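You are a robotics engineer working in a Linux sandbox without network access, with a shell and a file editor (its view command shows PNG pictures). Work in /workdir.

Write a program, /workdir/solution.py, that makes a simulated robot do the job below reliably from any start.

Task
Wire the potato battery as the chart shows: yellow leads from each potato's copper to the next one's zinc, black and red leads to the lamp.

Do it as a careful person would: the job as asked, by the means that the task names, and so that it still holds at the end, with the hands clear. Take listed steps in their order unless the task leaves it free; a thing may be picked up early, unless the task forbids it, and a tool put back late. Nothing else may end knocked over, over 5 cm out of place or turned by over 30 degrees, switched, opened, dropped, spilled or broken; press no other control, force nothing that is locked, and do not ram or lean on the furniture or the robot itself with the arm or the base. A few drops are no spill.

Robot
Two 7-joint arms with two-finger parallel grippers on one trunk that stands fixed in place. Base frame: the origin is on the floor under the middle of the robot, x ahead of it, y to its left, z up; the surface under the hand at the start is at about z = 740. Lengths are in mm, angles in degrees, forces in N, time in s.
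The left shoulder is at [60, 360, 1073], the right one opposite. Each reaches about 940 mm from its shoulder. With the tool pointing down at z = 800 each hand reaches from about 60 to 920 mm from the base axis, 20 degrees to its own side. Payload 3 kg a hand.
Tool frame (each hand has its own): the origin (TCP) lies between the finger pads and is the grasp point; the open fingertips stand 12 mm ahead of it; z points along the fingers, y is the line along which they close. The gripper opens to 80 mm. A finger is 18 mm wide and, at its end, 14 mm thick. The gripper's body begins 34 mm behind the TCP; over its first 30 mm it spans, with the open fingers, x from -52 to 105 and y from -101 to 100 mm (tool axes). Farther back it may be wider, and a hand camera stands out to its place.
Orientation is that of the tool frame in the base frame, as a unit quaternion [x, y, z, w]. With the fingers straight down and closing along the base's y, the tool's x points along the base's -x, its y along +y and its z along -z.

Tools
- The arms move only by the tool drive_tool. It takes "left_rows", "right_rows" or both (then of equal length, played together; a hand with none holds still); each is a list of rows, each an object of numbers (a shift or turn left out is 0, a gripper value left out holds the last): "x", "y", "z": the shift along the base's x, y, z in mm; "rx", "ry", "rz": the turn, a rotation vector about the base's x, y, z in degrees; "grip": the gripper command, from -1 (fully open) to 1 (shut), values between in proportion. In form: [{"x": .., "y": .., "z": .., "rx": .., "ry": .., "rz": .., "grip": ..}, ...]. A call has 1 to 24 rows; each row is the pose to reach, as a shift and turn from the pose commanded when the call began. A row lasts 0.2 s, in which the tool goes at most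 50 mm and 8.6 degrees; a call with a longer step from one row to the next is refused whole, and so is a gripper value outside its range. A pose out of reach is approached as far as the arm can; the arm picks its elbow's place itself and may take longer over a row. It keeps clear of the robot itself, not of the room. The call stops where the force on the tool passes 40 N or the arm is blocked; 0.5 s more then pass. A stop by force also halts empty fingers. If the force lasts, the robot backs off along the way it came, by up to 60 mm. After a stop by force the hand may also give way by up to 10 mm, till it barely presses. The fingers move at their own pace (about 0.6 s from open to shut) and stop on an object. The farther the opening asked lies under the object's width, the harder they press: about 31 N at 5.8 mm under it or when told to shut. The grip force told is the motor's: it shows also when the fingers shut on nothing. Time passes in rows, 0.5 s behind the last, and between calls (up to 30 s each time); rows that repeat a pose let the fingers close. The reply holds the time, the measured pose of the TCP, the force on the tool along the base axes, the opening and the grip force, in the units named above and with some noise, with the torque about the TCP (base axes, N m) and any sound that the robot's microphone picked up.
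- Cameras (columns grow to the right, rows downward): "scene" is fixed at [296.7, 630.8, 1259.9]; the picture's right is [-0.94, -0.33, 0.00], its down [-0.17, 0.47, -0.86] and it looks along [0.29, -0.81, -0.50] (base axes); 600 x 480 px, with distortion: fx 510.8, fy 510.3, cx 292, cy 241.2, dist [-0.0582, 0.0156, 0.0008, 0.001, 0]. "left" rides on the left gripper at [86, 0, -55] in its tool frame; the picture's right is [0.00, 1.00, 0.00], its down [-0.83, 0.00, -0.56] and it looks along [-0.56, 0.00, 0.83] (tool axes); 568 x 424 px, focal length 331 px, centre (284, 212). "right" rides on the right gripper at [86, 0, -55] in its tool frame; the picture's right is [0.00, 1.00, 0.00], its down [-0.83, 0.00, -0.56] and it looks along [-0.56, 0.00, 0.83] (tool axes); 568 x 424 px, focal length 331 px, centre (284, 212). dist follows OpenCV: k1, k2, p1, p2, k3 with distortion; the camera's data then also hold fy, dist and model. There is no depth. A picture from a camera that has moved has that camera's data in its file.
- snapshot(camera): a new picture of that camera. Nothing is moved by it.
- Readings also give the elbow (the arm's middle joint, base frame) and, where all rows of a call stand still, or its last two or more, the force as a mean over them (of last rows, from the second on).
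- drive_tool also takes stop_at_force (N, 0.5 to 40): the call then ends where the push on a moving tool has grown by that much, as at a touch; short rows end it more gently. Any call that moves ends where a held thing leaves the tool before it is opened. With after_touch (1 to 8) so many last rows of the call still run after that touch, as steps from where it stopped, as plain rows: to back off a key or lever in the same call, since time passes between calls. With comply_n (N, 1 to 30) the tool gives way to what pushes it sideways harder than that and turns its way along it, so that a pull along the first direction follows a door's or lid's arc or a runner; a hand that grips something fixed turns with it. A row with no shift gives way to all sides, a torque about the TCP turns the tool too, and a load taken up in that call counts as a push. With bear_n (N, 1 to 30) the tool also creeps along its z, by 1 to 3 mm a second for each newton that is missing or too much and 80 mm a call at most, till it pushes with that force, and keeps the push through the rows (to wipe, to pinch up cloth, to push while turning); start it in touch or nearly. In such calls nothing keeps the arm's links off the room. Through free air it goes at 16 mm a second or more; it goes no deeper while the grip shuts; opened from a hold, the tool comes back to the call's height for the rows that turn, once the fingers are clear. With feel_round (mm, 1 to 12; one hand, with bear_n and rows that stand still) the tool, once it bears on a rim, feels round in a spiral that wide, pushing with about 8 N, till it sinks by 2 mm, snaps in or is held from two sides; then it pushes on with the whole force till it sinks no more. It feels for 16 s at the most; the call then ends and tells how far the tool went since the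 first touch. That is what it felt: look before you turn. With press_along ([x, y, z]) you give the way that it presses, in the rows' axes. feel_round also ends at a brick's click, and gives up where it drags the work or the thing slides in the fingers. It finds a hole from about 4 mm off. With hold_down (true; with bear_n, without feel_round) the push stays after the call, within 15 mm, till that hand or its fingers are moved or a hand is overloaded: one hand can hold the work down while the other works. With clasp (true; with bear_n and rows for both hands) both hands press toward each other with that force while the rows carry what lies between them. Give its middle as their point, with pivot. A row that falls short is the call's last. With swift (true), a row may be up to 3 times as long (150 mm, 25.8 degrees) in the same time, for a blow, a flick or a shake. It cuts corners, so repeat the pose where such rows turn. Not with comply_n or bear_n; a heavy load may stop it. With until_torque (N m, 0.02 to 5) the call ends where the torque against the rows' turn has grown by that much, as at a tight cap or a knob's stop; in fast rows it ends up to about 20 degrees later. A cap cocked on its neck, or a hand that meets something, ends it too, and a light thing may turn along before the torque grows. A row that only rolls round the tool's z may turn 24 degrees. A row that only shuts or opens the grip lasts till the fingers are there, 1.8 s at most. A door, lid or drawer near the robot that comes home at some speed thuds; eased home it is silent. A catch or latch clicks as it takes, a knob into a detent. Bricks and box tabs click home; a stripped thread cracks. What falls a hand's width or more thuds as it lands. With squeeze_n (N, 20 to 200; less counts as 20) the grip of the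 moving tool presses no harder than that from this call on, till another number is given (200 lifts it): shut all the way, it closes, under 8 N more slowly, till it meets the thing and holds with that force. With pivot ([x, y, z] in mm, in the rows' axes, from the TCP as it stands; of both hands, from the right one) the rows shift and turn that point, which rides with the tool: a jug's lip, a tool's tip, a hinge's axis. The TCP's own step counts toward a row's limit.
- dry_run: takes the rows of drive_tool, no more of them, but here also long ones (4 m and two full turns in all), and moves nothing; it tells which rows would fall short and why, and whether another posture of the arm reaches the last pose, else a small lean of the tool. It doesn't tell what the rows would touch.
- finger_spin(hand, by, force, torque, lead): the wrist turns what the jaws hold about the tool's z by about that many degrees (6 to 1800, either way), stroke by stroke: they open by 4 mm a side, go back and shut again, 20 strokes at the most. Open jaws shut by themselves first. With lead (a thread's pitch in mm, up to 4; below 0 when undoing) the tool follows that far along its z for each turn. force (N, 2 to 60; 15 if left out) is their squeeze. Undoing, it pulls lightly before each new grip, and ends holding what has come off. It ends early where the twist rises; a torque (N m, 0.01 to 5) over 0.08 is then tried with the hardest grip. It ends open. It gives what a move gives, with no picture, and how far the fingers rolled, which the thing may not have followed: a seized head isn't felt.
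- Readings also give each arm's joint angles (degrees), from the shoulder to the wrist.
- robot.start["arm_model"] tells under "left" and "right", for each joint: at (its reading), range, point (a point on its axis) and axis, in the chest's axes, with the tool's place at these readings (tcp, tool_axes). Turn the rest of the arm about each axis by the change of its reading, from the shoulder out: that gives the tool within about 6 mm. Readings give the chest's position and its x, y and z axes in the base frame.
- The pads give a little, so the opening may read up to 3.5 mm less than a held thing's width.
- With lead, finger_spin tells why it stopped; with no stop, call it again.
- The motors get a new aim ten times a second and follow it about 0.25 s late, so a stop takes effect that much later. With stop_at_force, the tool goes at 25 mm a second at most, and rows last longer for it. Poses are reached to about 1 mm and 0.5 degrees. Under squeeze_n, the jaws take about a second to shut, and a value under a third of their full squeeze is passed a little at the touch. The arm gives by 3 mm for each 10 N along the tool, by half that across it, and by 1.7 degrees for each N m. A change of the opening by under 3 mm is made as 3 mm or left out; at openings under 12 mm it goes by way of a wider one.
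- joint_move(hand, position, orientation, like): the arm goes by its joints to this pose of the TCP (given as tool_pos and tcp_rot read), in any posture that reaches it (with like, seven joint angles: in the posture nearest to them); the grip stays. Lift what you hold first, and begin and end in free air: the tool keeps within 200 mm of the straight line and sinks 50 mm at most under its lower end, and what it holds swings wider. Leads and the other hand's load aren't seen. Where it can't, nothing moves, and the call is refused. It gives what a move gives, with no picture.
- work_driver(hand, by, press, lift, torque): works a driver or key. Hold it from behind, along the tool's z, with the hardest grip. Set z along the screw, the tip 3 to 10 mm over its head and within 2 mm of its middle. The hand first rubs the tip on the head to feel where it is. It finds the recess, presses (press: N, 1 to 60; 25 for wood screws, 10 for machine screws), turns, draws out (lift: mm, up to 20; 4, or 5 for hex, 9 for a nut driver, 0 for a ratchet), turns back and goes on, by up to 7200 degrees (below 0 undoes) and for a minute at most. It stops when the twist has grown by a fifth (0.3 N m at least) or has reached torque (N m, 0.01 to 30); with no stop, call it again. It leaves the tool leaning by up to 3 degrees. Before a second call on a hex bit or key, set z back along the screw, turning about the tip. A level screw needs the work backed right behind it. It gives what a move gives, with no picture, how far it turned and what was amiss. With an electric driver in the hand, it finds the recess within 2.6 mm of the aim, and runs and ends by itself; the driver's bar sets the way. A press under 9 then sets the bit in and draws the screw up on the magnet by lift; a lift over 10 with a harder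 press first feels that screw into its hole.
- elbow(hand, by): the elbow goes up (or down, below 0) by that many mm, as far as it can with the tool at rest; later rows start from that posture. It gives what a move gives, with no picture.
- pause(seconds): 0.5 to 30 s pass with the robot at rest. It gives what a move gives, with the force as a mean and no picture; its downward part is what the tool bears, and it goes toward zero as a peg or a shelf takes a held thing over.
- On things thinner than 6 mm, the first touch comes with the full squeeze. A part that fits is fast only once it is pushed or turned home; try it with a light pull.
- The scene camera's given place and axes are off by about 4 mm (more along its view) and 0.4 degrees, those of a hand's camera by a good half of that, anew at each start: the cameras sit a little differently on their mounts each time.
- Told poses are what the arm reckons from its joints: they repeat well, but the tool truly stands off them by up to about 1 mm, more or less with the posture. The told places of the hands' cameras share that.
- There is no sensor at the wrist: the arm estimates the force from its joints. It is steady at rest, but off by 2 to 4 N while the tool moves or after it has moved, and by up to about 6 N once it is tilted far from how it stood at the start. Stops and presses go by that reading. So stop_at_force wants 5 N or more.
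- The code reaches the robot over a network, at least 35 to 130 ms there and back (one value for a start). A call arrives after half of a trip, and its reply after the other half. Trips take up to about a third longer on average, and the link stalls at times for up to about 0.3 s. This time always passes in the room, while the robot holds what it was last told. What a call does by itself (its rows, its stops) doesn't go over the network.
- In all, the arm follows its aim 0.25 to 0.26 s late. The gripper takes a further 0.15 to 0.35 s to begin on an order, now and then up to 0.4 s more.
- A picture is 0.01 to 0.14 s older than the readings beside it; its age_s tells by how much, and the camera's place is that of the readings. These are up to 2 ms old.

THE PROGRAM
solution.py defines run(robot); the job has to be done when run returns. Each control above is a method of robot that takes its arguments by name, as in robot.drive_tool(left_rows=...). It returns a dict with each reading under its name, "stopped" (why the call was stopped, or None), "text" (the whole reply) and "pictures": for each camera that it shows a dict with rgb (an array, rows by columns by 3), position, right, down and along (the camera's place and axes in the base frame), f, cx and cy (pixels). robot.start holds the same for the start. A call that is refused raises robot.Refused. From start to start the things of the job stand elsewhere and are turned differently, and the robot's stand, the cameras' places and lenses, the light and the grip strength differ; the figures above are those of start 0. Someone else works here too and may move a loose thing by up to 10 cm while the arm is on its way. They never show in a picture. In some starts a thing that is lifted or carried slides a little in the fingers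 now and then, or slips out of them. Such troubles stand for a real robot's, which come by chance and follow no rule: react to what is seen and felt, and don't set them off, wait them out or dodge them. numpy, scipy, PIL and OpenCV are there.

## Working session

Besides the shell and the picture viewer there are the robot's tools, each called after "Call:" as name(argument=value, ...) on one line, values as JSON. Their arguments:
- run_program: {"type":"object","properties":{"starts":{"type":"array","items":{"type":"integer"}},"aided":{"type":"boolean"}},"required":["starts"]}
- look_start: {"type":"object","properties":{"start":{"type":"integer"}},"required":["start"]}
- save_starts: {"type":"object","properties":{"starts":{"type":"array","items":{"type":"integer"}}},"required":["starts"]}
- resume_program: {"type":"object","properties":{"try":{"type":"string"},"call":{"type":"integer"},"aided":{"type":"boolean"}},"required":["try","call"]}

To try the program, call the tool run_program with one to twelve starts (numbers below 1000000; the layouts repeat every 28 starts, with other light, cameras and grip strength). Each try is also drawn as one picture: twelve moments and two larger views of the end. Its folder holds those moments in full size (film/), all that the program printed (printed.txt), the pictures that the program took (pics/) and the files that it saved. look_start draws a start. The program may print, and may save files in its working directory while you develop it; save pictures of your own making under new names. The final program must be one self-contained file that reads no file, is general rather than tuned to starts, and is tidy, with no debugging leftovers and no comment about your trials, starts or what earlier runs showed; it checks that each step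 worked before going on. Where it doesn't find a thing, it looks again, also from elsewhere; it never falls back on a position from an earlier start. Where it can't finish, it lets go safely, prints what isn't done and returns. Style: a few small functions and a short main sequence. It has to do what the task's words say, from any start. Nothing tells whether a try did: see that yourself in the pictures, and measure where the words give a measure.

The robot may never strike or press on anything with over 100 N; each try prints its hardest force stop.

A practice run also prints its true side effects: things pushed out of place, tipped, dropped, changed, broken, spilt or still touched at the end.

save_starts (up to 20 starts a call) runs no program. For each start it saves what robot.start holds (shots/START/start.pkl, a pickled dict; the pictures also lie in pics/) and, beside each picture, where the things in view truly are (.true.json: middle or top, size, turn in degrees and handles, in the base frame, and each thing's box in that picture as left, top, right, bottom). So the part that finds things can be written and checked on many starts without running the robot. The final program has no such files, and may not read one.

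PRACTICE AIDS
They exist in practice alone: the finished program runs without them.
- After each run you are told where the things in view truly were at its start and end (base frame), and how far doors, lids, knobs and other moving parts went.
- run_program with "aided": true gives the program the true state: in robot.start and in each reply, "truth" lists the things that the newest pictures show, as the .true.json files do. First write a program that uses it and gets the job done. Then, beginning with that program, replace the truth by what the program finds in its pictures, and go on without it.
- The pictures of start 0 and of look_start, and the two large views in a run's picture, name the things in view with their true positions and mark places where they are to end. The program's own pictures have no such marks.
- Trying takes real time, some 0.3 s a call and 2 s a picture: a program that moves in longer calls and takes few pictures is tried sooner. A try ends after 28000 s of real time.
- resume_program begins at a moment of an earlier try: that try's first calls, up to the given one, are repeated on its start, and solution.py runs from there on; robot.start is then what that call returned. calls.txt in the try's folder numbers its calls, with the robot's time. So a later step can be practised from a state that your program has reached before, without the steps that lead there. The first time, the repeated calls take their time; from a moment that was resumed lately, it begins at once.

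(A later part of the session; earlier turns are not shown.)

```bash
cd /workdir && cat src/30_board.py
```

```text
# ---------------------------------------------------------------- the board

def is_potato(picture):
    return (picture.yellow > 0.26) & (picture.warm < 0.17)


def rough_board(pictures):
    """The middle of the six potatoes, or None where they are not in view."""
    xs, ys = np.arange(250.0, 850, 2), np.arange(-500.0, 400, 2)
    seen = share(pictures, is_potato, grid(xs, ys, TABLE + POTATO_TOP))
    pattern = np.full((91, 161), -0.5, np.float32)
    for x, y in POTATOES:
        cv2.ellipse(pattern, (80 + y // 2, 45 + x // 2), (19, 13), 0, 0, 360, 1, -1)
    match = cv2.filter2D(seen, -1, pattern, borderType=cv2.BORDER_CONSTANT)
    i, j = np.unravel_index(match.argmax(), match.shape)
    return np.array([xs[i], ys[j], TABLE + POTATO_TOP]) if match.max() > 0.4 * (pattern > 0).sum() else None


def find_hole(picture, near, reach):
    """The pixel of a potato's hole that lies within reach of a point, or None."""
    steps = np.arange(-reach - 7, reach + 7.1, 0.5)
    points = grid(steps + near[0], steps + near[1], near[2])
    patch = picture.lookup(picture.log, points)
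    flesh = np.median(patch.reshape(-1, 3), 0)
    if patch.min() <= 0 or flesh[1] - flesh[2] < 0.2 or flesh[0] - flesh[1] > 0.2:
        return None
    change = patch - flesh
    weight = np.maximum(-2 * change.mean(2), (change[..., 2] - change[..., 1]) / 0.27)
    labels, count = ndimage.label(weight > 0.55)
    for label in range(1, count + 1):
        spot = labels == label
        if 30 < spot.sum() < 260 and not (spot[[0, -1]].any() or spot[:, [0, -1]].any()):
            mass = np.clip(weight - 0.3, 0, 0.5) * ndimage.binary_dilation(spot, iterations=2)
            middle = (points * mass[..., None]).sum((0, 1)) / mass.sum()
            if np.linalg.norm(middle - near) < reach:
                return picture.project(middle)
    return None


def find_socket(picture, near, reach):
    """The pixel of a lamp's socket within reach of a point, by its concentric rings, or None."""
    steps, bearings = np.arange(-reach, reach + 0.1, 0.25), np.radians(np.arange(0, 360, 15))
    middles = grid(steps + near[0], steps + near[1], near[2]).reshape(-1, 3)
    rings = np.arange(1.0, 5.6, 0.5)[:, None, None] * np.column_stack([np.cos(bearings), np.sin(bearings), 0 * bearings])
    light = picture.lookup(picture.light, middles[:, None, None] + rings)
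    roundness = light.mean(2).var(1) / (light.var((1, 2)) + 0.002)
    return picture.project(middles[roundness.argmax()]) if roundness.max() > 0.6 else None


def find_pads(pictures):
    """The pixels of the middles of an open hand's two dark pads."""
    grey = np.percentile([picture.rgb[300:].mean(2) for picture in pictures], 70, axis=0)
    dark = ndimage.binary_opening(grey < 0.6 * np.median(grey), np.ones((3, 3)))
    labels = ndimage.label(dark)[0]
    pads = [np.bincount(half[half > 0], minlength=1).argmax() for half in np.array_split(labels, 2, axis=1)]
    return np.array([ndimage.center_of_mass(ndimage.binary_fill_holes(labels == pad))[::-1] for pad in pads]) + [0, 300]


class Board:
    """The board's place. Its own axes start in the middle of the potatoes' tops."""

    def __init__(self, middle, yaw=0.0):
        self.middle, self.yaw, self.R = middle, yaw, turn(Z, yaw)

    def point(self, local):
        return self.middle + np.asarray(local, float) @ self.R.T

    def local(self, points):
        return (points - self.middle) @ self.R


def calibrate(pictures, middle):
    """Fits the board's place and both cameras' mounts to the holes and the fingers' pads in the pictures."""
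    holes = np.array([hole for name, hole in HOLES.items() if name[0].isdigit()], float)
    prior = np.r_[np.zeros(4), [0.05, 0.05, 0.05, 0.5, 0.5, 0.5] * 2]
    views = [[picture for picture in pictures if picture.hand == hand] for hand in HANDS]
    pads = [(own[0], own[0].pose[0] + PADS @ own[0].pose[1].T, find_pads(own)) for own in views]

    def apply(guess):
        corrections = dict(zip(HANDS, guess[4:].reshape(2, 6)))
        for picture in pictures:
            picture.correct(corrections[picture.hand])
        return Board(middle + guess[:3], guess[3]), corrections

    def misfit(guess, sightings):
        points = apply(guess)[0].point(holes)
        errors = [p.project(points[k]) - pixel for p, k, pixel in sightings] + [(p.project(at) - pixels).ravel() for p, at, pixels in pads] * 4
        return np.concatenate(errors + [prior * guess])

    guess = np.zeros(16)
    for reach in (11, 7, 4):
        points = apply(guess)[0].point(holes)
        sightings = [(p, k, find_hole(p, point, reach)) for p in pictures for k, point in enumerate(points)]
        sightings = [sighting for sighting in sightings if sighting[2] is not None]
        if any(sum(p.hand == hand for p, _, _ in sightings) < 15 for hand in HANDS):
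            raise Setback("too few of the board's holes were seen")
        guess = optimize.least_squares(misfit, guess, args=(sightings,), loss="soft_l1", f_scale=0.7).x
    return apply(guess)


def follow_board(pictures, board):
    """The board's place by the outlines of its potatoes; it is light and may have been pushed aside."""
    steps, bearings = np.arange(-260.0, 260), np.radians(np.arange(5, 360, 10))
    seen = cv2.GaussianBlur(share(pictures, is_potato, board.point(grid(steps, steps, 0))), (0, 0), 2.0)
    rim = np.column_stack([np.cos(bearings), np.sin(bearings)])
    rim = rim / (np.abs(rim) ** 2.6).sum(1, keepdims=True) ** (1 / 2.6)
    rings = np.array(POTATOES)[:, None, None] + rim * (np.array([27.5, 41]) + np.array([-7, -2, 2, 7])[:, None, None])

    def misfit(guess):
        points = guess[:2] + rings @ turn(Z, guess[2])[:2, :2].T
        return sample(seen, points[..., ::-1] - steps[0]).mean((0, 2)) @ [-1, -1, 1, 1]

    guess = min(box_points(range(-60, 61, 6), range(-60, 61, 6), range(-21, 22, 3)), key=misfit)
    fit = optimize.minimize(misfit, guess, method="Nelder-Mead", options={"initial_simplex": guess + np.r_[[[0, 0, 0]], 2 * np.eye(3)]})
    follow_board.last = fit.x, fit.fun  # dev
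    moved = np.linalg.norm(fit.x[:2]) + 2 * abs(fit.x[2]) > 2 and fit.fun < -0.6
    return Board(board.point([*fit.x[:2], 0]), board.yaw + fit.x[2]) if moved else board


def tint_of(pictures, board):
    """A camera's colour cast, judged by the potatoes."""
    points = board.point([(x, y, 0) for x, y in POTATOES])
    flesh = np.concatenate([(p.lookup(p.log, points) + p.tint)[p.lookup(p.clear, points) > 0.9] for p in pictures])
    return np.median(flesh - flesh[:, 1:2], 0) - [0.09, 0.0, -0.33]


class Scenery:
    """What stands on the table, as a map of heights; its axes are those that the board had at first."""
    XS, YS = np.arange(-340.0, 440, 2), np.arange(-620.0, 680, 2)

    def __init__(self, board, pictures):
        self.point, self.local, self.table = board.point, board.local, board.middle[2] - POTATO_TOP
        self.x, self.y = np.meshgrid(self.XS, self.YS, indexing="ij")
        self.heights = np.full(self.x.shape, self.table, np.float32)
        self.add(self.x > 285, 1000)
        self.rack_holes = np.concatenate([self.add_rack(pictures, 1, 6), self.add_rack(pictures, -1, 8)])
        self.add_chart(pictures)
        self.without_board = self.heights
        self.place(board)

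    def place(self, board):
        self.board, self.heights = board, self.without_board
        x, y, _ = np.moveaxis(board.local(self.level(0)), -1, 0)
        self.add((np.abs(x) < 101) & (y > -158) & (y < 221), 20.5)
        self.add((np.abs(x) < 66) & (np.abs(y - 187) < 25), POTATO_TOP + 4)
        self.add(np.hypot(x, y - 187) < 10, POTATO_TOP + 20)
        for px, py in POTATOES:
            self.add(np.abs((x - px) / 29) ** 3 + np.abs((y - py) / 42) ** 3 < 1, POTATO_TOP)

    def add(self, where, height):
        self.heights = np.where(where, np.maximum(self.heights, self.table + height), self.heights).astype(np.float32)

    def level(self, height):
        return self.point(grid(self.XS, self.YS, height - POTATO_TOP))

    def add_rack(self, pictures, side, holes):
        """Finds the rack on one side of the board; returns its holes."""
        wood = share(pictures, lambda p: (p.warm > 0.17) & (p.warm < 0.6) & (p.yellow < 0.75 * p.warm + 0.05), self.level(RACK_TOP))
        wood *= (np.abs(self.y - 31 - 280 * side) < 95) & (np.abs(self.x) < 260)
        half = np.array([20 * holes - 6, 21.5])

        def outline(x, y, yaw):
            return np.maximum(np.abs(x * np.cos(yaw) + y * np.sin(yaw)) - half[0], np.abs(y * np.cos(yaw) - x * np.sin(yaw)) - half[1])

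        fits = []
        for yaw in np.radians(np.arange(-15, 15.1, 0.75)):
            distance = outline(*np.mgrid[-180:181:2, -80:81:2], yaw)
            match = cv2.filter2D(wood, -1, np.float32((distance < 0) - 0.5 * (distance < 8)))
            fits.append((match.max(), yaw, np.unravel_index(match.argmax(), match.shape)))
        _, yaw, cell = max(fits)
        self.add(outline(self.x - self.x[cell], self.y - self.y[cell], yaw) < 1, RACK_TOP)
        along = 40 * (np.arange(holes) - (holes - 1) / 2)[:, None] * [np.cos(yaw), np.sin(yaw), 0]
        return self.point([self.x[cell], self.y[cell], RACK_TOP - POTATO_TOP] + along)

    def add_chart(self, pictures):
        """Finds the chart by the lower edge of its tan panel."""
        tan = share(pictures, lambda p: (p.yellow > 0.17) & (p.warm < 0.3), self.level(52)) > 0.5
        tan = ndimage.binary_opening(tan & (self.x > 118) & (np.abs(self.y - 31) < 330), np.ones((5, 9)))
        edge = np.where(tan.any(0), self.XS[tan.argmax(0)], np.inf)
        if np.isfinite(edge).sum() < 100:
            raise Setback("the chart was not seen")
        inside = edge < np.percentile(edge[np.isfinite(edge)], 30) + 14
        slope, offset = stats.siegelslopes(edge[inside], self.YS[inside])
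        first, last = self.YS[inside][[0, -1]]
        behind = self.x - (offset - 16 + slope * self.y)
        self.add((behind > 0) & (np.abs(self.y - (first + last) / 2) < 214), np.minimum(behind * 3.55 + 3, 310))

    def with_posts(self, tops):
        """The heights, with upright plugs that reach up to the given points."""
        heights = self.heights.copy()
        for top in tops:
            x, y, _ = self.local(top)
            heights[np.hypot(self.x - x, self.y - y) < RADIUS + 1] = top[2]
        return heights

    def height(self, points, heights=None):
        cells = (self.local(points)[..., 1::-1] - [self.YS[0], self.XS[0]]) / 2
        return np.maximum(sample(self.heights if heights is None else heights, cells, nearest=True), self.table)

    def is_hemmed_in(self, point):
        """Whether a point lies down between the board and the chart or a rack."""
        x, y, _ = self.local(point)
        return -130 < x < 160 and abs(y - 31) < 235 and point[2] < self.table + 20

    def shows(self, picture, points):
        """Whether the picture has a free view of the points."""
        rise = (picture.eye - points) / np.maximum(picture.eye[2] - points[..., 2:], 20)
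        free = picture.lookup(picture.clear, points) > 0.9
        for climb in (7, 18, 40):
            free &= self.height(points + climb * rise) < points[..., 2] + climb
        return free
```

```bash
cd /workdir && cat devlib.py | head -120; cat sm.py; cat build.sh; ls runs | tail -30; nproc; free -g | head -2
```

```text
import glob,pickle,sys,time
for _f in sorted(glob.glob('/workdir/src/*.py')): exec(compile(open(_f).read(),_f,'exec'))
np.set_printoptions(precision=2,suppress=True,linewidth=170)
class _R:
    def __init__(s,r,start): s.__dict__['r']=r; s.__dict__['start']=start
    def __getattr__(s,k): return getattr(s.r,k)
def resumed(robot):
    S=pickle.load(open('/workdir/shots/0/start.pkl','rb'))
    rig=Rig(_R(robot,S)); rig.wait(.5); rig.aim={h:rig.pose(h) for h in HANDS}; return rig
def rep(rig,h,tag=''):
    o=rig.state; note(rig,tag,h,'t',o['t'],(o['stopped'] or '')[:40],o[h+'_tool_pos'],'F',o[h+'_contact_force'],'w',o[h+'_grip_width'],[l[:150] for l in o['text'].split('\n') if 'sound' in l or 'felt' in l or 'heard' in l or 'short' in l])
def truth(rig,cam,name='plug'):
    return [t for t in rig.robot.snapshot(camera=cam).get('truth',[]) if name in t['name']]
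def record(rig):
    """logs each picture's meta data (and truth) in order"""
    log=[]; rig.tag='ready'; rig.truth=None
    def look(hand):
        o=rig.robot.snapshot(camera=hand); d=o['pictures'][hand]
        log.append(dict(hand=hand,width=rig.width(hand),corr=rig.correction[hand],tint=rig.tint[hand],truth=o.get('truth'),tag=rig.tag,mark=rig.__dict__.pop('mark',None),t=rig.state['t'],poses={h:rig.pose(h) for h in HANDS}))
        rig.truth=o.get('truth'); rig.nlook=len(log)-1
        with open('looks.pkl','ab') as f: pickle.dump(log[-1],f)
        log[-1]=None
        return Picture(d,hand,rig.pose(hand),rig.width(hand),rig.correction[hand],rig.tint[hand])
    rig.look=look
def save_state(rig,sc): pickle.dump((rig.correction,rig.tint,sc.board.middle,sc.board.R,{k:v for k,v in sc.__dict__.items() if k not in("board","point","local")}),open("state.pkl","wb"))
def load_state(run,rig=None):
    c,t,m,R,d=pickle.load(open(run+"/state.pkl","rb")); sc=Scenery.__new__(Scenery); sc.__dict__.update(d); sc.board=Board(m,rotvec(R)[2]); sc.point,sc.local=sc.board.point,sc.board.local
    if 'without_board' not in d: sc.without_board=np.where((np.abs(sc.x)<102)&(sc.y>-159)&(sc.y<222),sc.table,sc.heights).astype(np.float32)
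    if rig: rig.correction,rig.tint=c,t
    return sc
def _fmt(v):
    if isinstance(v,np.ndarray): return '['+' '.join(_fmt(x) for x in v)+']'
    if isinstance(v,(float,np.floating)): return ('%.2f'%v if abs(v)<1.5 else '%.1f'%v).rstrip('0').rstrip('.')
    return str(v)
def note(rig,*a):
    with open('notes.txt','a') as f: print('%4.0f'%rig.state['t'],'#%d'%getattr(rig,'nlook',0),*[_fmt(v) for v in a],file=f)
    if a[0] in ('END',): print(*a,rig.state['t'])
def true_error(rig,plug,R=np.eye(3)):
    T=[t for t in (rig.truth or []) if 'plug' in t['name'] and np.linalg.norm(t['centre']-plug.middle)<30]
    if not T: return ''
    t=min(T,key=lambda t:np.linalg.norm(t['centre']-plug.middle)); s=''
    if plug.kind=='copper' and t['tilt']<12: s=' yaw %d/%d'%(np.degrees(np.arctan2(plug.strip[1],plug.strip[0]))%180,t['yaw']%180)
    return 'err'+_fmt(((plug.at(5.5)-t['centre'])@R).round(1))+' tilt %d/%d'%(angle(plug.axis,-Z),t['tilt'])+s
def peek(rig,hand,what,holder=None):
    rig.mark=(what,holder or hand); rig.look(hand)
import os
def log_reply(rig):
    o=rig.state; t=o['text']
    if o['stopped'] or 'out of reach' in t: note(rig,'STOP',(o['stopped'] or 'reach '+t.split('as the arm can:')[-1].split('(')[-1])[:70],*[rig.force(h) for h in HANDS])
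    for l in t.split('\n'):
        if 'heard' in l and l.strip()!='heard: snap': note(rig,'SOUND',l[:50])
def save_job(job):
    with open('jobs.pkl','ab') as f: pickle.dump((job.rig.state['t'],{k:v for k,v in job.__dict__.items() if k in('filled','home','failures','anchor','free_end','other_plugs','other_cords','unwired')}),f)
def load_job(run,rig,t):
    job=Job(rig,load_state(run,rig)); f=open(run+'/jobs.pkl','rb')
    try:
        while True:
            u,d=pickle.load(f)
            if u<=t+.5: job.__dict__.update(d)
    except EOFError: return job
import sys,glob,re
# sm.py run-prefix [starts]: compact summary of notes
for r in sorted(glob.glob('runs/%s_start*'%sys.argv[1]),key=lambda r:int(r.split('start')[1])):
    if sys.argv[2:] and r.split('start')[1] not in sys.argv[2:]: continue
    out=[];felt=0;blind=0
    try: lines=open(r+'/notes.txt').read().split('\n')
    except FileNotFoundError: continue
    for l in lines:
        w=l.split()
        if len(w)<3: continue
        k=w[2]
        if k=='GRASP': out.append('\n %s%s %s%s %s%s'%(w[0],w[1],w[3][0],w[4][0].upper(),re.search(r"\] (\S+) \[",l).group(1)[:3].replace('Non',''),l[l.rindex('['):l.rindex(']')+1]))
        elif k in('felt','miss'): felt+=1
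        elif k=='sight' and w[3]=='None': blind+=1
        elif k=='push' and w[3]=='False': out.append('ns')
        elif k=='SEATED': out.append(w[3]+('(%dm)'%felt if felt else '')); felt=blind=0
        elif k=='STOP':
            if 'reach' not in l and 'touch' not in l and 'grown' not in l: out.append('[F]' if 'changed' in l else '[STOP %s]'%' '.join(w[7:])[:40])
        elif k=='SETBACK':
            s=' '.join(w[3:]); s='reach' if 'out of reach' in s else s.replace('the ','').replace('a ','')[:28]; out.append('[%s %s]'%(w[1],s)); felt=blind=0
        elif k.isupper(): out.append('[%s %s]'%(w[1],' '.join(w[2:])[:40]))
        elif k in('recatch','regrip'): out.append(k+w[1])
    t=' '.join(out); t=re.sub(r'(\[#\d+ no way was found to take hol\] ?){2,}','[no way xN] ',t).replace('free plug has to be laid dow','relay').replace('SOUND heard: ','')
    print(r.split('/')[1],t)
#!/bin/bash
# build.sh dev | final
cd /workdir
if [ "$1" = final ]; then cat src/*.py | grep -v '# dev$' > solution.py
else (cat src/*.py; echo; echo; echo "import pickle"; sed -n '/^np.set_printoptions/,$p' devlib.py) > solution.py; fi
python -m pyflakes solution.py 2>/dev/null; python -c "import ast;ast.parse(open('solution.py').read())"; wc -l solution.py
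029_start102
030_start109
031_start19
031_start40
031_start48
032_start112
032_start114
032_start117
032_start118
032_start120
032_start124
032_start126
032_start128
032_start129
032_start130
032_start131
032_start132
033_start132
034_start140
034_start141
034_start143
034_start144
034_start147
034_start149
034_start150
034_start151
034_start153
034_start155
034_start160
034_start167
2
               total        used        free      shared  buff/cache   available
Mem:               3           0           3           0           0           3
```

```bash
cd /workdir && python sm.py 032 | cut -c1-420 | head -150
```

```text
032_start112 
 99#53 yR [98 -220 -13] 2Zn 1Cu(1m) 
 373#117 yR [-200 -217 -24] [#119 thud, thud] 3Zn 2Cu 
 651#175 yL cop[53 333 -41] 3Cu 4Zn 
 950#240 yR [-10 -291 -11] 4Cu 5Zn [no way xN] 
 1306#345 yR [-28 43 7] [F] [#348 pop] [#348 lead got caught or slipped a] 
 1388#371 yR [-53 105 4] [F] [#374 lead got caught or slipped a] [#397 GONE 1Cu] [#397 lead's free plug was not see] [#420 lead's free plug was not see] [#443 lead's free plug was not see] [#466 lead's free plug was not see] [#489 lead's free plug was not see] [#512 lead's free plug was not see] [#535 lead's free plug was not see] [#558 lead's free plug was not see] [#581 lead's free plug was not see] [#604 lead's fr
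032_start114 
 101#53 yL [100 -21 -18] 2Zn 1Cu 
 391#114 yL [-166 -104 -18] 3Zn 2Cu 
 670#175 yR [-101 -267 -23] 4Zn 3Cu 
 1006#244 yR cop[-26 -261 -41] 5Zn 4Cu 
 1269#302 yR [41 -351 -42] [#314 no plug was seen hanging cle] 
 1433#337 yR [22 -354 -35] 6Zn 5Cu(3m) 
 1739#404 bL bla[-167 190 -41] 1Zn black 
 1997#454 rR [-143 321 -44] 6Cu red [#512 END 14]
032_start117 
 94#53 yR [128 -105 -26] [#63 thud, thud] 1Cu 2Zn 
 373#108 yL [103 225 -30] [STOP (left hand): the force on the tool passe] [#109 fingers met something] 
 455#132 yL [125 245 -43] 3Zn 2Cu 
 737#190 yR [-180 5 -17] 4Zn 3Cu 
 1001#245 yR [183 -233 -41] [#258 plug has slid too far in fin] 
 1170#281 yL cop[-80 438 -41] 4Cu 5Zn 
 1472#350 yR [-41 -174 -27] 5Cu 6Zn 
 1730#408 bL [122 179 -32] [#421 plug has slid too far in fin] 
 1895#444 bR bla[-91 -363 -41] 1Zn black 
 2163#494 rL [-103 163 -25] [#506 no plug was seen hanging cle] 
 2366#529 rL [-101 178 -19] [F] [#530 hand met something above lea] 
 2440#553 rL [-122 132 -41] red 6Cu [#611 END 14]
032_start118 
 94#53 yR [134 -201 8] 1Cu 2Zn 
 363#108 yR cop[-144 -136 -41] 3Zn 2Cu 
 632#166 yR [-189 -233 -43] 3Cu 4Zn 
 907#224 yR [-143 5 -23] 5Zn 4Cu 
 1178#282 yL [179 307 -44] [#298 reach] 
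 1354#321 yR cop[-41 -290 -41] 6Zn 5Cu 
 1617#379 bL bla[-158 272 -41] 1Zn black 
 1881#429 rR [-137 207 -44] red(1m) 6Cu [#490 END 14]
032_start120 
 100#53 yR [90 -171 -19] 2Zn 1Cu 
 374#111 yL cop[-156 39 -41] 3Zn ns 2Cu 
 676#169 yR cop[-91 -282 -41] 4Zn 3Cu 
 954#227 yR [-193 -85 -32] [#239 no plug was seen hanging cle] 
 1105#262 yR [-118 167 -33] 5Zn 4Cu 
 1374#320 yR [31 -392 -35] 5Cu 6Zn 
 1648#382 bL [-151 227 -30] black 1Zn 
 1930#435 rL [-173 291 -41] 6Cu red [#494 END 14]
032_start124 
 100#53 yR [121 -134 -10] 2Zn 1Cu 
 380#114 yL [127 -40 -9] [#127 plug has slid too far in fin] 
 557#150 yL [131 270 -20] 3Zn 2Cu 
 838#208 yR cop[-85 -417 -41] 4Zn 3Cu 
 1118#266 yL [-123 -173 -23] 5Zn 4Cu(5m) 
 1464#336 yR cop[-100 -284 -41] [F] [#337 hand met something above lea] 
 1540#360 yR [-70 -276 -28] 5Cu 6Zn 
 1815#418 bL [153 347 -44] 1Zn black 
 2076#468 rL [60 356 -44] red 6Cu [#526 END 14]
032_start126 
 88#53 yL [89 185 -14] 1Cu 2Zn 
 354#111 yL zin[-102 -218 -9] 2Cu 3Zn 
 646#175 yR [41 -205 -19] 4Zn ns 3Cu 
 916#233 yR [109 -225 -19] 4Cu 5Zn 
 1176#291 yL [-176 -64 -16] 6Zn 5Cu 
 1465#355 bR bla[-172 311 -41] [#355 reach] 
 1540#378 bR [-205 303 -44] ns 1Zn black 
 1812#429 rL [164 305 -43] 6Cu red [#484 END 14]
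032_start128 
 96#53 yR [129 -207 -16] [#72 no plug was seen hanging cle] 
 297#95 yR cop[-80 -397 -41] 2Zn 1Cu 
 577#154 yR cop[-40 -407 -41] [F] [#155 hand met something above lea] 
 650#178 yL [-125 -45 -21] [#190 no plug was seen hanging cle] 
 809#213 yL [26 415 -41] 3Zn 2Cu 
 1079#268 yR [-23 -435 -41] 4Zn 3Cu 
 1345#326 yR [7 342 -46] [#332 another lead hangs on this o] [#334 thud] 
 1479#355 yR [-22 -405 -46] 4Cu(4m) 5Zn 
 1820#440 yL zin[-143 -54 -41] 5Cu 6Zn 
 2080#495 bL [-145 172 -36] 1Zn black 
 2346#550 rR cop[56 103 9] red 6Cu [#610 END 14]
032_start129 
 100#53 yR [102 -98 -21] 2Zn 1Cu 
 369#108 yR [-35 -202 -16] 2Cu 3Zn 
 636#163 yR [182 -221 -35] 4Zn 3Cu 
 913#221 yR [-82 -339 -17] [#233 no plug was seen hanging cle] 
 1099#256 yR [-114 138 -43] 5Zn 4Cu(1m) 
 1392#321 yR [45 -388 -42] [#333 no plug was seen hanging cle] 
 1539#356 yR [34 -361 -41] [#368 no plug was seen hanging cle] 
 1704#391 yR [188 -304 -46] [#403 no plug was seen hanging cle] 
 1910#426 yR [169 -303 -46] [#438 no plug was seen hanging cle] 
 2115#461 yR [117 -416 -41] 5Cu 6Zn 
 2394#523 bL bla[-144 178 -41] 1Zn black 
 2648#573 rL [-203 90 -44] 6Cu red [#631 END 14]
032_start130 
 103#53 yR [93 -128 -18] 2Zn 1Cu 
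 389#111 yR [-191 -82 -23] 2Cu 3Zn 
 675#171 yR [-154 -163 -18] 4Zn 3Cu(11m) 
 1122#262 yR [62 -377 -15] 5Zn 4Cu 
 1394#317 yR [-79 272 -15] 5Cu(1m) 6Zn 
 1691#384 bL [-147 362 -38] black 1Zn 
 1954#434 rL [90 145 -16] red 6Cu [#489 END 14]
032_start131 
 95#53 yL cop[128 42 -41] 2Zn ns 1Cu 
 390#111 yR [91 -190 -14] 3Zn 2Cu 
 652#169 yL [-96 -36 -15] [F] [#172 lead got caught or slipped a] 
 751#195 yR [35 -162 -23] 3Cu 4Zn 
 1019#253 yL [-172 -121 -20] 5Zn 4Cu(1m) 
 1291#317 yL [-93 273 -13] 6Zn 5Cu 
 1542#372 bL [-140 144 -42] [#384 no plug was seen hanging cle] 
 1749#407 bL bla[-164 201 -41] 1Zn black 
 1996#457 rL [-121 139 -46] 6Cu red [#515 END 14]
032_start132 
 100#53 yR [139 -138 -38] 2Zn 1Cu 
 401#114 yR [-38 -185 -18] 2Cu 3Zn 
 677#175 yR cop[-174 238 -41] 4Zn 3Cu 
 957#233 yR [177 -234 -36] 5Zn 4Cu 
 1217#291 yR [-155 -33 -32] 6Zn 5Cu(1m) 
 1494#355 bL [-172 121 -44] 1Zn black 
 1759#405 rL cop[1 287 -8] red [#477 plug did not enter its hole] 
 2176#500 rL [-108 164 -28] [F] [#501 hand met something above lea] 
 2250#524 rL [-107 164 -27] [F] [#525 hand met something above lea] 
 2322#548 rL [-94 162 -12] [#549 relay] 
 2405#572 rL [-83 96 9] [#573 relay] [#596 lead's free plug was not see] [#619 lead's free plug was not see] [#642 lead's free plug was not see] [#665 lead's free plug was not see] [#688 lead's free plug was not see] [#711 lead's free plug was not see] [#734 lead's free plug was not see] [#757 lead's free plug was not see] [#780 lead's free plug was not see] [#803 lead's free plug was not see] [#826 lead's free plug 
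```

```bash
cd /workdir && python sm.py 034 | cut -c1-230 | awk 'BEGIN{n=0} /^034/{n=0} {n++; if(n<=24) print}'
```

```text
034_start140 
 99#53 yL [-108 17 -18] 2Zn 1Cu 
 388#112 yR [91 -232 -11] 3Zn 2Cu 
 703#182 yR [-181 -220 -24] 4Zn 3Cu 
 982#241 yR [-12 -292 -12] 4Cu [#274 thud] [#274 DEV DROP] 
 1214#297 yL [73 44 4] [#298 relay] [#300 reach] [#300 reach] 
 1312#321 yL zin[28 -4 7] 5Zn 
 1464#349 yL cop[52 333 -41] 5Cu 6Zn 
 1771#414 bL [-156 174 -44] [F] [#415 hand met something above lea] 
 1852#438 bL bla[-141 206 -41] 1Zn black 
 2114#489 rL [-170 263 -44] red [#516 thud] [#516 DEV DROP] [no way xN] 
 2441#585 rR [-4 29 14] [#586 relay] 
 2552#609 rL [-128 98 -36] [#610 relay] [#612 thud] 
 2664#633 rL cop[-143 141 -41] 6Cu [#668 PROUD 2Cu] [#668 GONE 4Zn] [#668 GONE 5Zn] [#668 GONE 6Zn] [#668 PROUD black socket] ns [#689 PROUD 2Cu] ns [#710 no way was found to take hol] [#733 PROUD black socket] [#733 no way was fo
 3229#802 yR [41 -114 39] [F] [F] [#803 relay] [#805 pop] [F] 
 3329#826 yL [-36 37 23] [F] [#827 relay] [F] [#850 GONE 1Cu] [#850 GONE 2Zn] [#850 GONE 2Cu] [#850 GONE 3Zn] [#850 GONE 3Cu] [#850 GONE 4Cu] [#850 GONE 5Cu] [#850 GONE 1Zn] [#850 GONE black socket] [#850 GONE 6Cu] [#850 GONE red 
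 3432#850 yR [-98 -141 30] [F] [#854 lead got caught or slipped a] 
 3527#877 yR [-40 -221 51] [F] [F] [#879 lead got caught or slipped a] 
 3611#902 yR [-91 -153 1] [F] [F] [#904 lead got caught or slipped a] 
 3693#927 yR [-48 -199 48] [F] [F] [#929 lead got caught or slipped a] 
 3784#952 yR [36 -131 27] [F] [#954 lead got caught or slipped a] 
 3870#977 yR [-56 -172 38] [F] [#978 pop] [#979 lead got caught or slipped a] 
 3953#1002 yR [32 -144 51] [F] [F] [#1004 lead got caught or slipped a] 
 4033#1027 yR [-44 -179 48] [#1030 pop] [#1054 hanging plug could not be ca] [F] 
034_start141 
 93#53 yR [118 -143 -21] 1Cu 2Zn 
 387#112 yR [-181 -22 -17] 3Zn [#139 thud] [#139 DEV DROP] 
 619#162 yL cop[-49 61 11] [#163 pop] [#163 plug has slid too far in fin] [#186 GONE 1Cu] 
 730#186 yL cop[-137 -77 -38] [#187 plug has slid too far in fin] 
 844#210 yL cop[-137 46 -36] [STOP force on the tool passed its limit at 40] [STOP (left hand): the force on the tool passe] [#218 move fell short (stopped in ] [F] 
 990#241 yL [-155 39 -33] [#242 relay] [F] 
 1099#265 yL cop[-127 2 -41] [#266 pop] [#279 reach] [F] [#302 GONE 3Zn] 
 1259#302 yL cop[-131 65 -19] [#303 relay] [F] 
 1364#326 yR cop[-144 -29 -41] ns ns [#378 UNSNAPPED 1Cu] ns [#399 plug did not go home] ns [#422 plug did not go home] ns [#445 plug did not go home] ns [#468 plug did not go home] ns [#491 plug did not go home] ns [#514 plug did
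 2440#581 yR [-176 1 -33] recatch#615 2Cu [#626 thud] [#626 DEV DROP] [#649 GONE 1Cu] 
 2752#649 yL cop[-46 85 10] [#650 relay] [F] 
 2861#673 yL cop[-149 -26 -6] [#674 relay] [F] 
 2971#697 yL cop[-143 62 -4] [#698 relay] [F] 
 3078#721 yL cop[-120 -52 12] [#722 relay] [F] [no way xN] [#839 END 2]
034_start143 
 99#53 yR [-103 -88 -14] [#57 thud, thud] 1Cu 2Zn 
 406#118 yR cop[114 -324 -41] 3Zn 2Cu 
 691#176 yR [-31 -317 -16] 4Zn 3Cu 
 966#234 yR [-158 335 -44] 4Cu [#266 thud] [#266 DEV DROP] 
 1196#289 yR [98 35 -19] [#290 relay] [F] 
 1316#313 yL zin[-101 6 -13] 5Zn 
 1474#342 yR cop[-117 31 -33] [F] [#346 lead got caught or slipped a] 
 1582#369 yR [-126 94 -38] [F] [#373 lead got caught or slipped a] 
 1677#396 yR cop[-110 45 -41] [#397 fingers missed their aim (th] 
 1751#420 yR [-81 78 5] [F] [#424 lead got caught or slipped a] 
 1846#447 yR cop[-89 74 -11] [#448 fingers missed their aim (th] 
 1923#471 yR [-88 96 52] [F] [#475 lead got caught or slipped a] 
 2015#498 yR cop[-93 83 -14] [STOP (right hand): the force on the tool pass] [#499 pop] [#499 fingers met something] 
 2100#522 yR [-99 112 10] [F] [#526 lead got caught or slipped a] [#549 GONE 1Cu] 
 2198#549 yL [-38 100 39] [#550 relay] [F] 
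 2298#573 yL [-136 29 27] [#574 relay] [F] 
 2401#597 yL [-137 5 39] [#598 relay] [F] 
 2504#621 yL [-123 54 30] [#622 relay] [F] 
 2606#645 yL [-127 -41 23] [#646 relay] [F] 
 2703#669 yL [-110 -8 10] [#670 relay] [F] 
 2803#693 yL [-135 -38 4] [#694 relay] [F] 
 2907#717 yL [-139 28 12] [#718 relay] [F] 
 3004#741 yL cop[-159 42 -6] [#742 relay] [F] 
034_start144 
 105#53 yR zin[59 -213 -8] [#63 thud] 1Cu 2Zn 
 382#108 yR [77 -155 -18] 3Zn 2Cu 
 673#166 yR cop[-150 137 -41] 4Zn [#193 thud] [#193 DEV DROP] 
 920#216 yL cop[123 29 -41] ns 3Cu 
 1101#249 yR [-114 -219 -11] 4Cu 5Zn 
 1396#308 yL [128 361 -46] 6Zn [#334 thud] [#334 DEV DROP] 
 1637#357 yR cop[80 -53 -10] [#358 fingers missed their aim (th] [#360 thud] 
 1719#381 yL cop[-8 -84 -14] [F] [F] [#382 pop] [#382 relay] [F] 
 1818#405 yL cop[-87 30 -13] [#406 pop] [#409 plug has slid too far in fin] [F] [#411 pop] [#411 thud, thud] [#432 GONE 2Cu] [#432 GONE 6Zn] 
 1961#432 yR [-35 -5 43] [#433 relay] [F] [#456 GONE 2Zn] 
 2067#456 yL [-145 26 -19] [#457 relay] [F] [#480 GONE 4Zn] 
 2184#480 yL [-128 103 -2] [F] [#481 hand met something above lea] [#504 PROUD 1Cu] [#504 no way was found to take hol] [#527 PROUD 1Cu] [no way xN] 
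 2452#573 yL zin[-56 182 10] [#574 fingers missed their aim (th] [#597 PROUD 1Cu] [#597 no way was found to take hol] [#620 PROUD 1Cu] [#620 no way was found to take hol] 
 2658#643 yL zin[-143 327 -41] [F] [#644 hand met something above lea] [#667 PROUD 1Cu] 
 2738#667 yL zin[-79 332 -41] [F] [#668 hand met something above lea] 
 2820#691 yL zin[-54 340 -37] [#697 plug slipped in fingers] [F] 
 2976#720 yL [-126 89 -9] [#721 relay] [F] [#744 PROUD 1Cu] 
 3096#744 yL zin[-87 33 -13] ns ns [STOP (right hand): the held thing left the to] 2Zn [#775 GONE 2Zn] [#775 GONE 3Zn] [#775 no way was found to take hol] 
 3345#798 yL [-100 30 33] [#799 relay] [F] 
 3456#822 yL [-163 174 62] [#823 relay] [F] [no way xN] [#892 PROUD 1Cu] 
 3686#892 yL [-109 59 43] [#893 relay] [F] [#895 END 3]
034_start147 
 98#53 yL [-95 -66 -13] 1Cu 2Zn 
 382#112 yR [-85 -162 -8] 2Cu [#144 thud] [#144 DEV DROP] 
 618#167 yL zin[-124 87 -32] [F] [#168 relay] [#170 pop] [#191 GONE 1Cu] [#191 GONE 2Zn] [#191 GONE 2Cu] 
 721#191 yR [-83 -220 -11] ns ns 1Cu ns ns 2Zn [#256 GONE 1Cu] 
 1050#256 yL [-73 45 42] [#257 relay] [F] [#280 GONE 2Zn] 
 1152#280 yL [-85 -51 17] [F] [#284 lead got caught or slipped a] 
 1252#307 yR [-70 -107 23] [F] [#309 pop] [#310 lead got caught or slipped a] 
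 1347#333 yL [-97 -0 57] [#336 thud] [#340 no plug was seen hanging cle] 
 1491#363 yL [-107 -25 12] ns ns 2Zn ns ns 1Cu [#428 GONE 1Cu] [#428 GONE 2Zn] 
 1828#428 yL [77 302 -19] [STOP (right hand): the held thing left the to] [#438 thud, thud] [#438 move fell short (stopped in ] [#440 thud, thud, thud, thud] 
 1989#461 yL cop[88 329 -41] ns ns 2Zn ns ns 1Cu [#525 GONE 1Cu] [#525 GONE 2Zn] 
 2325#525 yL [-108 69 23] ns ns 1Cu [#563 thud] ns ns 2Zn [#590 GONE 1Cu] [#590 GONE 2Zn] 
 2663#590 yL [-35 -22 11] ns ns 2Zn ns ns 1Cu [#654 GONE 1Cu] [#654 GONE 2Zn] 
 3000#654 yL [-73 121 10] [#666 no plug was seen hanging cle] 
 3174#689 yR cop[53 -261 -41] ns ns 2Zn ns ns 1Cu [#753 GONE 1Cu] [#753 GONE 2Zn] 
 3500#753 yL [-89 128 -20] [F] [#754 hand met something above lea] 
 3575#777 yL [-104 123 -18] [F] [#778 hand met something above lea] 
 3655#801 yL [-36 118 9] ns ns 2Zn ns ns 1Cu [#862 GONE 1Cu] [#862 GONE 2Zn] 
 3975#862 yL [-85 26 -19] ns ns 2Zn ns ns 1Cu [#924 GONE 1Cu] [#924 GONE 2Zn] 
 4298#924 yL [16 27 13] ns ns 1Cu [#958 thud] ns ns 2Zn [#988 GONE 1Cu] [#988 GONE 2Zn] 
 4617#988 yL cop[-88 62 -20] ns ns 2Zn ns ns 1Cu [#1032 thud, thud] [#1053 GONE 1Cu] [#1053 GONE 2Zn] 
 4945#1053 yL [34 404 -29] ns ns 2Zn ns ns 1Cu [#1114 GONE 1Cu] [#1114 GONE 2Zn] 
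 5260#1114 yL [-108 69 -1] ns ns 1Cu ns ns 2Zn [#1179 GONE 1Cu] [#1179 GONE 2Zn] 
034_start149 
 102#53 yR [95 -133 -15] 2Zn 1Cu 
 388#111 yR [166 -223 -15] 3Zn 2Cu 
 670#166 yL [-144 -163 -26] 4Zn 3Cu 
 969#225 yL [-162 112 -43] 5Zn [#252 thud] [#252 DEV DROP] 
 1207#275 yR cop[41 -181 -16] 4Cu 
 1361#311 yR [-52 -304 -19] 6Zn 5Cu 
 1642#369 bL [-116 99 -35] 1Zn black 
 1912#421 rL [111 335 -39] red [#447 thud] [#447 DEV DROP] 
 2139#470 rR cop[48 52 7] ns 6Cu [#506 END 14]
034_start150 
 102#53 yR [110 -231 -13] 1Cu 2Zn 
 398#111 yR [-21 -187 -17] 2Cu 3Zn 
 676#166 yR [-85 -330 -40] 4Zn [#193 thud] [#193 DEV DROP] 
 916#216 yL cop[27 26 9] [#227 pop] 3Cu 
 1076#249 yR [-187 -70 -14] 5Zn 4Cu 
 1371#305 yR [-113 306 -18] 6Zn [#332 thud] [#332 DEV DROP] 
 1620#355 yL cop[18 248 -39] [#356 lead is no longer where it w] 
 1697#379 yL [4 238 -13] [#380 relay] [F] [#382 pop] [#394 thud] [#403 GONE 6Zn] 
 1816#403 yR [34 24 16] [F] [#406 lead got caught or slipped a] 
 1906#429 yR [-83 234 42] 5Cu [#464 thud] [#464 DEV DROP] 
 2181#487 yL [29 233 19] [#488 relay] [STOP (left hand): the held thing left the too] [no way xN] [#881 END 9]
034_start151 
 99#53 yR [-106 26 -16] [#57 thud] ns 2Zn 1Cu 
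 394#112 yR [-164 -30 -30] 2Cu 3Zn 
 685#171 yR [-73 297 -18] [#181 thud] 3Cu [#199 thud] [#199 DEV DROP] 
 919#222 yL zin[-6 74 -12] [STOP (left hand): the held thing left the too] [#226 plug slipped from fingers] 
 1053#249 yL zin[-193 -99 -41] [#250 fingers missed their aim (th] [#273 no way was found to take hol] 
 1196#296 yR zin[-179 -206 -41] [F] [#297 relay] 
 1316#320 yL zin[-108 -11 -41] [STOP (left hand): the force on the tool passe] [#321 fingers met something] 
 1404#344 yL zin[-125 -4 -38] [F] [#348 plug slipped from fingers] [F] 
 1540#371 yL zin[-110 -36 -41] [#372 relay] 
 1649#395 yL zin[-194 -173 -35] [#396 fingers missed their aim (th] 
 1735#419 yL [-154 -167 -27] [#420 relay] [F] 
 1852#443 yL zin[-103 -130 -41] [#444 fingers missed their aim (th] [#467 GONE 1Cu] [#467 GONE 2Zn] [#467 GONE 2Cu] [#467 GONE 3Zn] [#467 GONE 3Cu] 
 1939#467 yR cop[-145 -157 -41] [STOP (right hand): the force on the tool pass] [#517 move fell short (stopped in ] 
 2227#540 yL [-42 9 35] [F] [#542 pop] [#542 lead got caught or slipped a] 
 2316#565 yL [-17 140 46] [F] [#567 lead got caught or slipped a] 
 2411#590 yR [-25 141 60] [F] [#592 pop] [#592 lead got caught or slipped a] 
 2500#615 yL [-5 139 14] [#618 thud] [#627 no plug was seen hanging cle] 
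 2697#650 yL [-84 -18 41] [F] [#652 pop] [#652 lead got caught or slipped a] 
 2791#675 yR [-44 228 25] [#724 hanging plug could not be ca] 
 3136#747 yL [-102 -37 44] [F] [F] [#749 lead got caught or slipped a] 
 3228#772 yL [-194 12 -37] [F] [#776 lead got caught or slipped a] 
 3336#799 yL [-108 -14 34] [F] [#801 lead got caught or slipped a] 
 3423#824 yL [-109 -26 54] [F] [#826 lead got caught or slipped a] 
034_start153 
 99#53 yR [134 -112 -18] [#63 thud] 2Zn ns [STOP (right hand): the held thing left the to] ns [#88 UNSNAPPED 1Cu] [#109 PROUD 1Cu] 
 464#130 yR [-103 155 -21] [F] [F] [#133 lead got caught or slipped a] 
 557#156 yR [-100 -79 -20] [F] 2Cu [#185 thud] [#185 DEV DROP] 
 771#208 yL zin[-59 150 -2] [#209 fingers missed their aim (th] 
 861#232 yL [-101 144 -7] [#233 relay] [F] 
 985#256 yL zin[-130 77 -38] [#257 relay] [F] [#259 thud] 
 1094#280 yL zin[-153 -55 -36] [F] [#284 plug has slid too far in fin] [F] 
 1225#307 yR zin[8 -61 -11] [F] [#308 relay] [F] 
 1336#331 yL zin[-137 -73 -41] [F] [#332 hand met something above lea] 
 1420#355 yL zin[-137 -72 -41] [F] [#356 hand met something above lea] 
 1504#379 yL zin[-136 -72 -41] [F] [#380 hand met something above lea] 
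 1585#403 yL zin[-136 -72 -41] [F] [#404 hand met something above lea] 
 1667#427 yL [-109 -99 -27] [#428 relay] [F] 
 1778#451 yL [-125 -43 -22] [#452 relay] [F] [#475 no way was found to take hol] 
 1944#498 yL zin[-170 6 -38] ns ns 3Zn 
 2118#528 yR [-129 -157 -20] 4Zn 3Cu 
 2388#587 yR [-107 115 -3] 5Zn 4Cu [#649 GONE 3Zn] [no way xN] [#858 END 7]
034_start155 
 97#53 yR [-37 -191 -19] [#59 no plug was seen hanging cle] 
 241#82 yL cop[-163 317 -41] 2Zn 1Cu 
 522#141 yR cop[-104 -370 -41] 3Zn [#168 thud] [#168 DEV DROP] 
 755#191 yR [-101 59 10] [#192 relay] [F] 
 867#215 yR cop[-164 -90 -41] 2Cu 
 1022#248 yR cop[-189 -228 -41] 4Zn 3Cu 
 1326#308 yR cop[-28 -397 -41] [#314 another lead hangs on this o] 
 1473#337 yR [-42 -250 -3] 4Cu 5Zn 
 1744#392 yR [-39 -366 -44] 5Cu 6Zn 
 2013#450 bL bla[-171 228 -41] 1Zn [#474 thud] [#474 DEV DROP] 
 2235#497 bL bla[-147 -99 -41] [STOP (right hand): the force on the tool pass] [#501 move fell short (stopped in ] 
 2373#524 bL bla[-137 92 -41] black 
 2518#553 rL [-40 364 -29] red 6Cu [#612 END 14]
034_start160 
 94#53 yR [140 -138 -38] [#65 no plug was seen hanging cle] 
 271#88 yR [-38 -185 -18] 1Cu 2Zn 
 574#149 yR cop[-173 238 -41] 3Zn [#176 DEV DROP] 
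 807#199 yL [-147 32 -21] [#200 relay] [F] 
 916#223 yL cop[-140 -121 -41] [#233 plug slipped in fingers] [F] 
 1074#256 yL [-127 -117 -32] [#257 relay] 
 1184#280 yL cop[-180 -27 -41] 2Cu 
 1338#316 yR cop[-91 -28 -11] 4Zn 3Cu 
 1616#375 yR [176 -234 -35] 5Zn 4Cu 
 1879#433 yR [-9 -347 -32] 6Zn 5Cu 
 2148#491 bL [-153 102 -43] 1Zn [#515 thud] [#515 DEV DROP] [no way xN] [#931 END 11]
034_start167 
 98#53 yR cop[119 -323 -41] 2Zn 1Cu 
 378#111 yR [-108 -137 2] 2Cu 3Zn 
 648#170 yR [-180 -171 -37] 4Zn 3Cu 
 949#233 yR [-108 -189 -15] 4Cu [#268 thud] [#268 DEV DROP] 
 1178#291 yR [114 43 -31] [#292 relay] [#315 GONE 4Zn] [#315 no way was found to take hol] 
 1335#338 yL zin[-136 -41 -41] [#339 fingers missed their aim (th] [no way xN] [#801 END 6]
```

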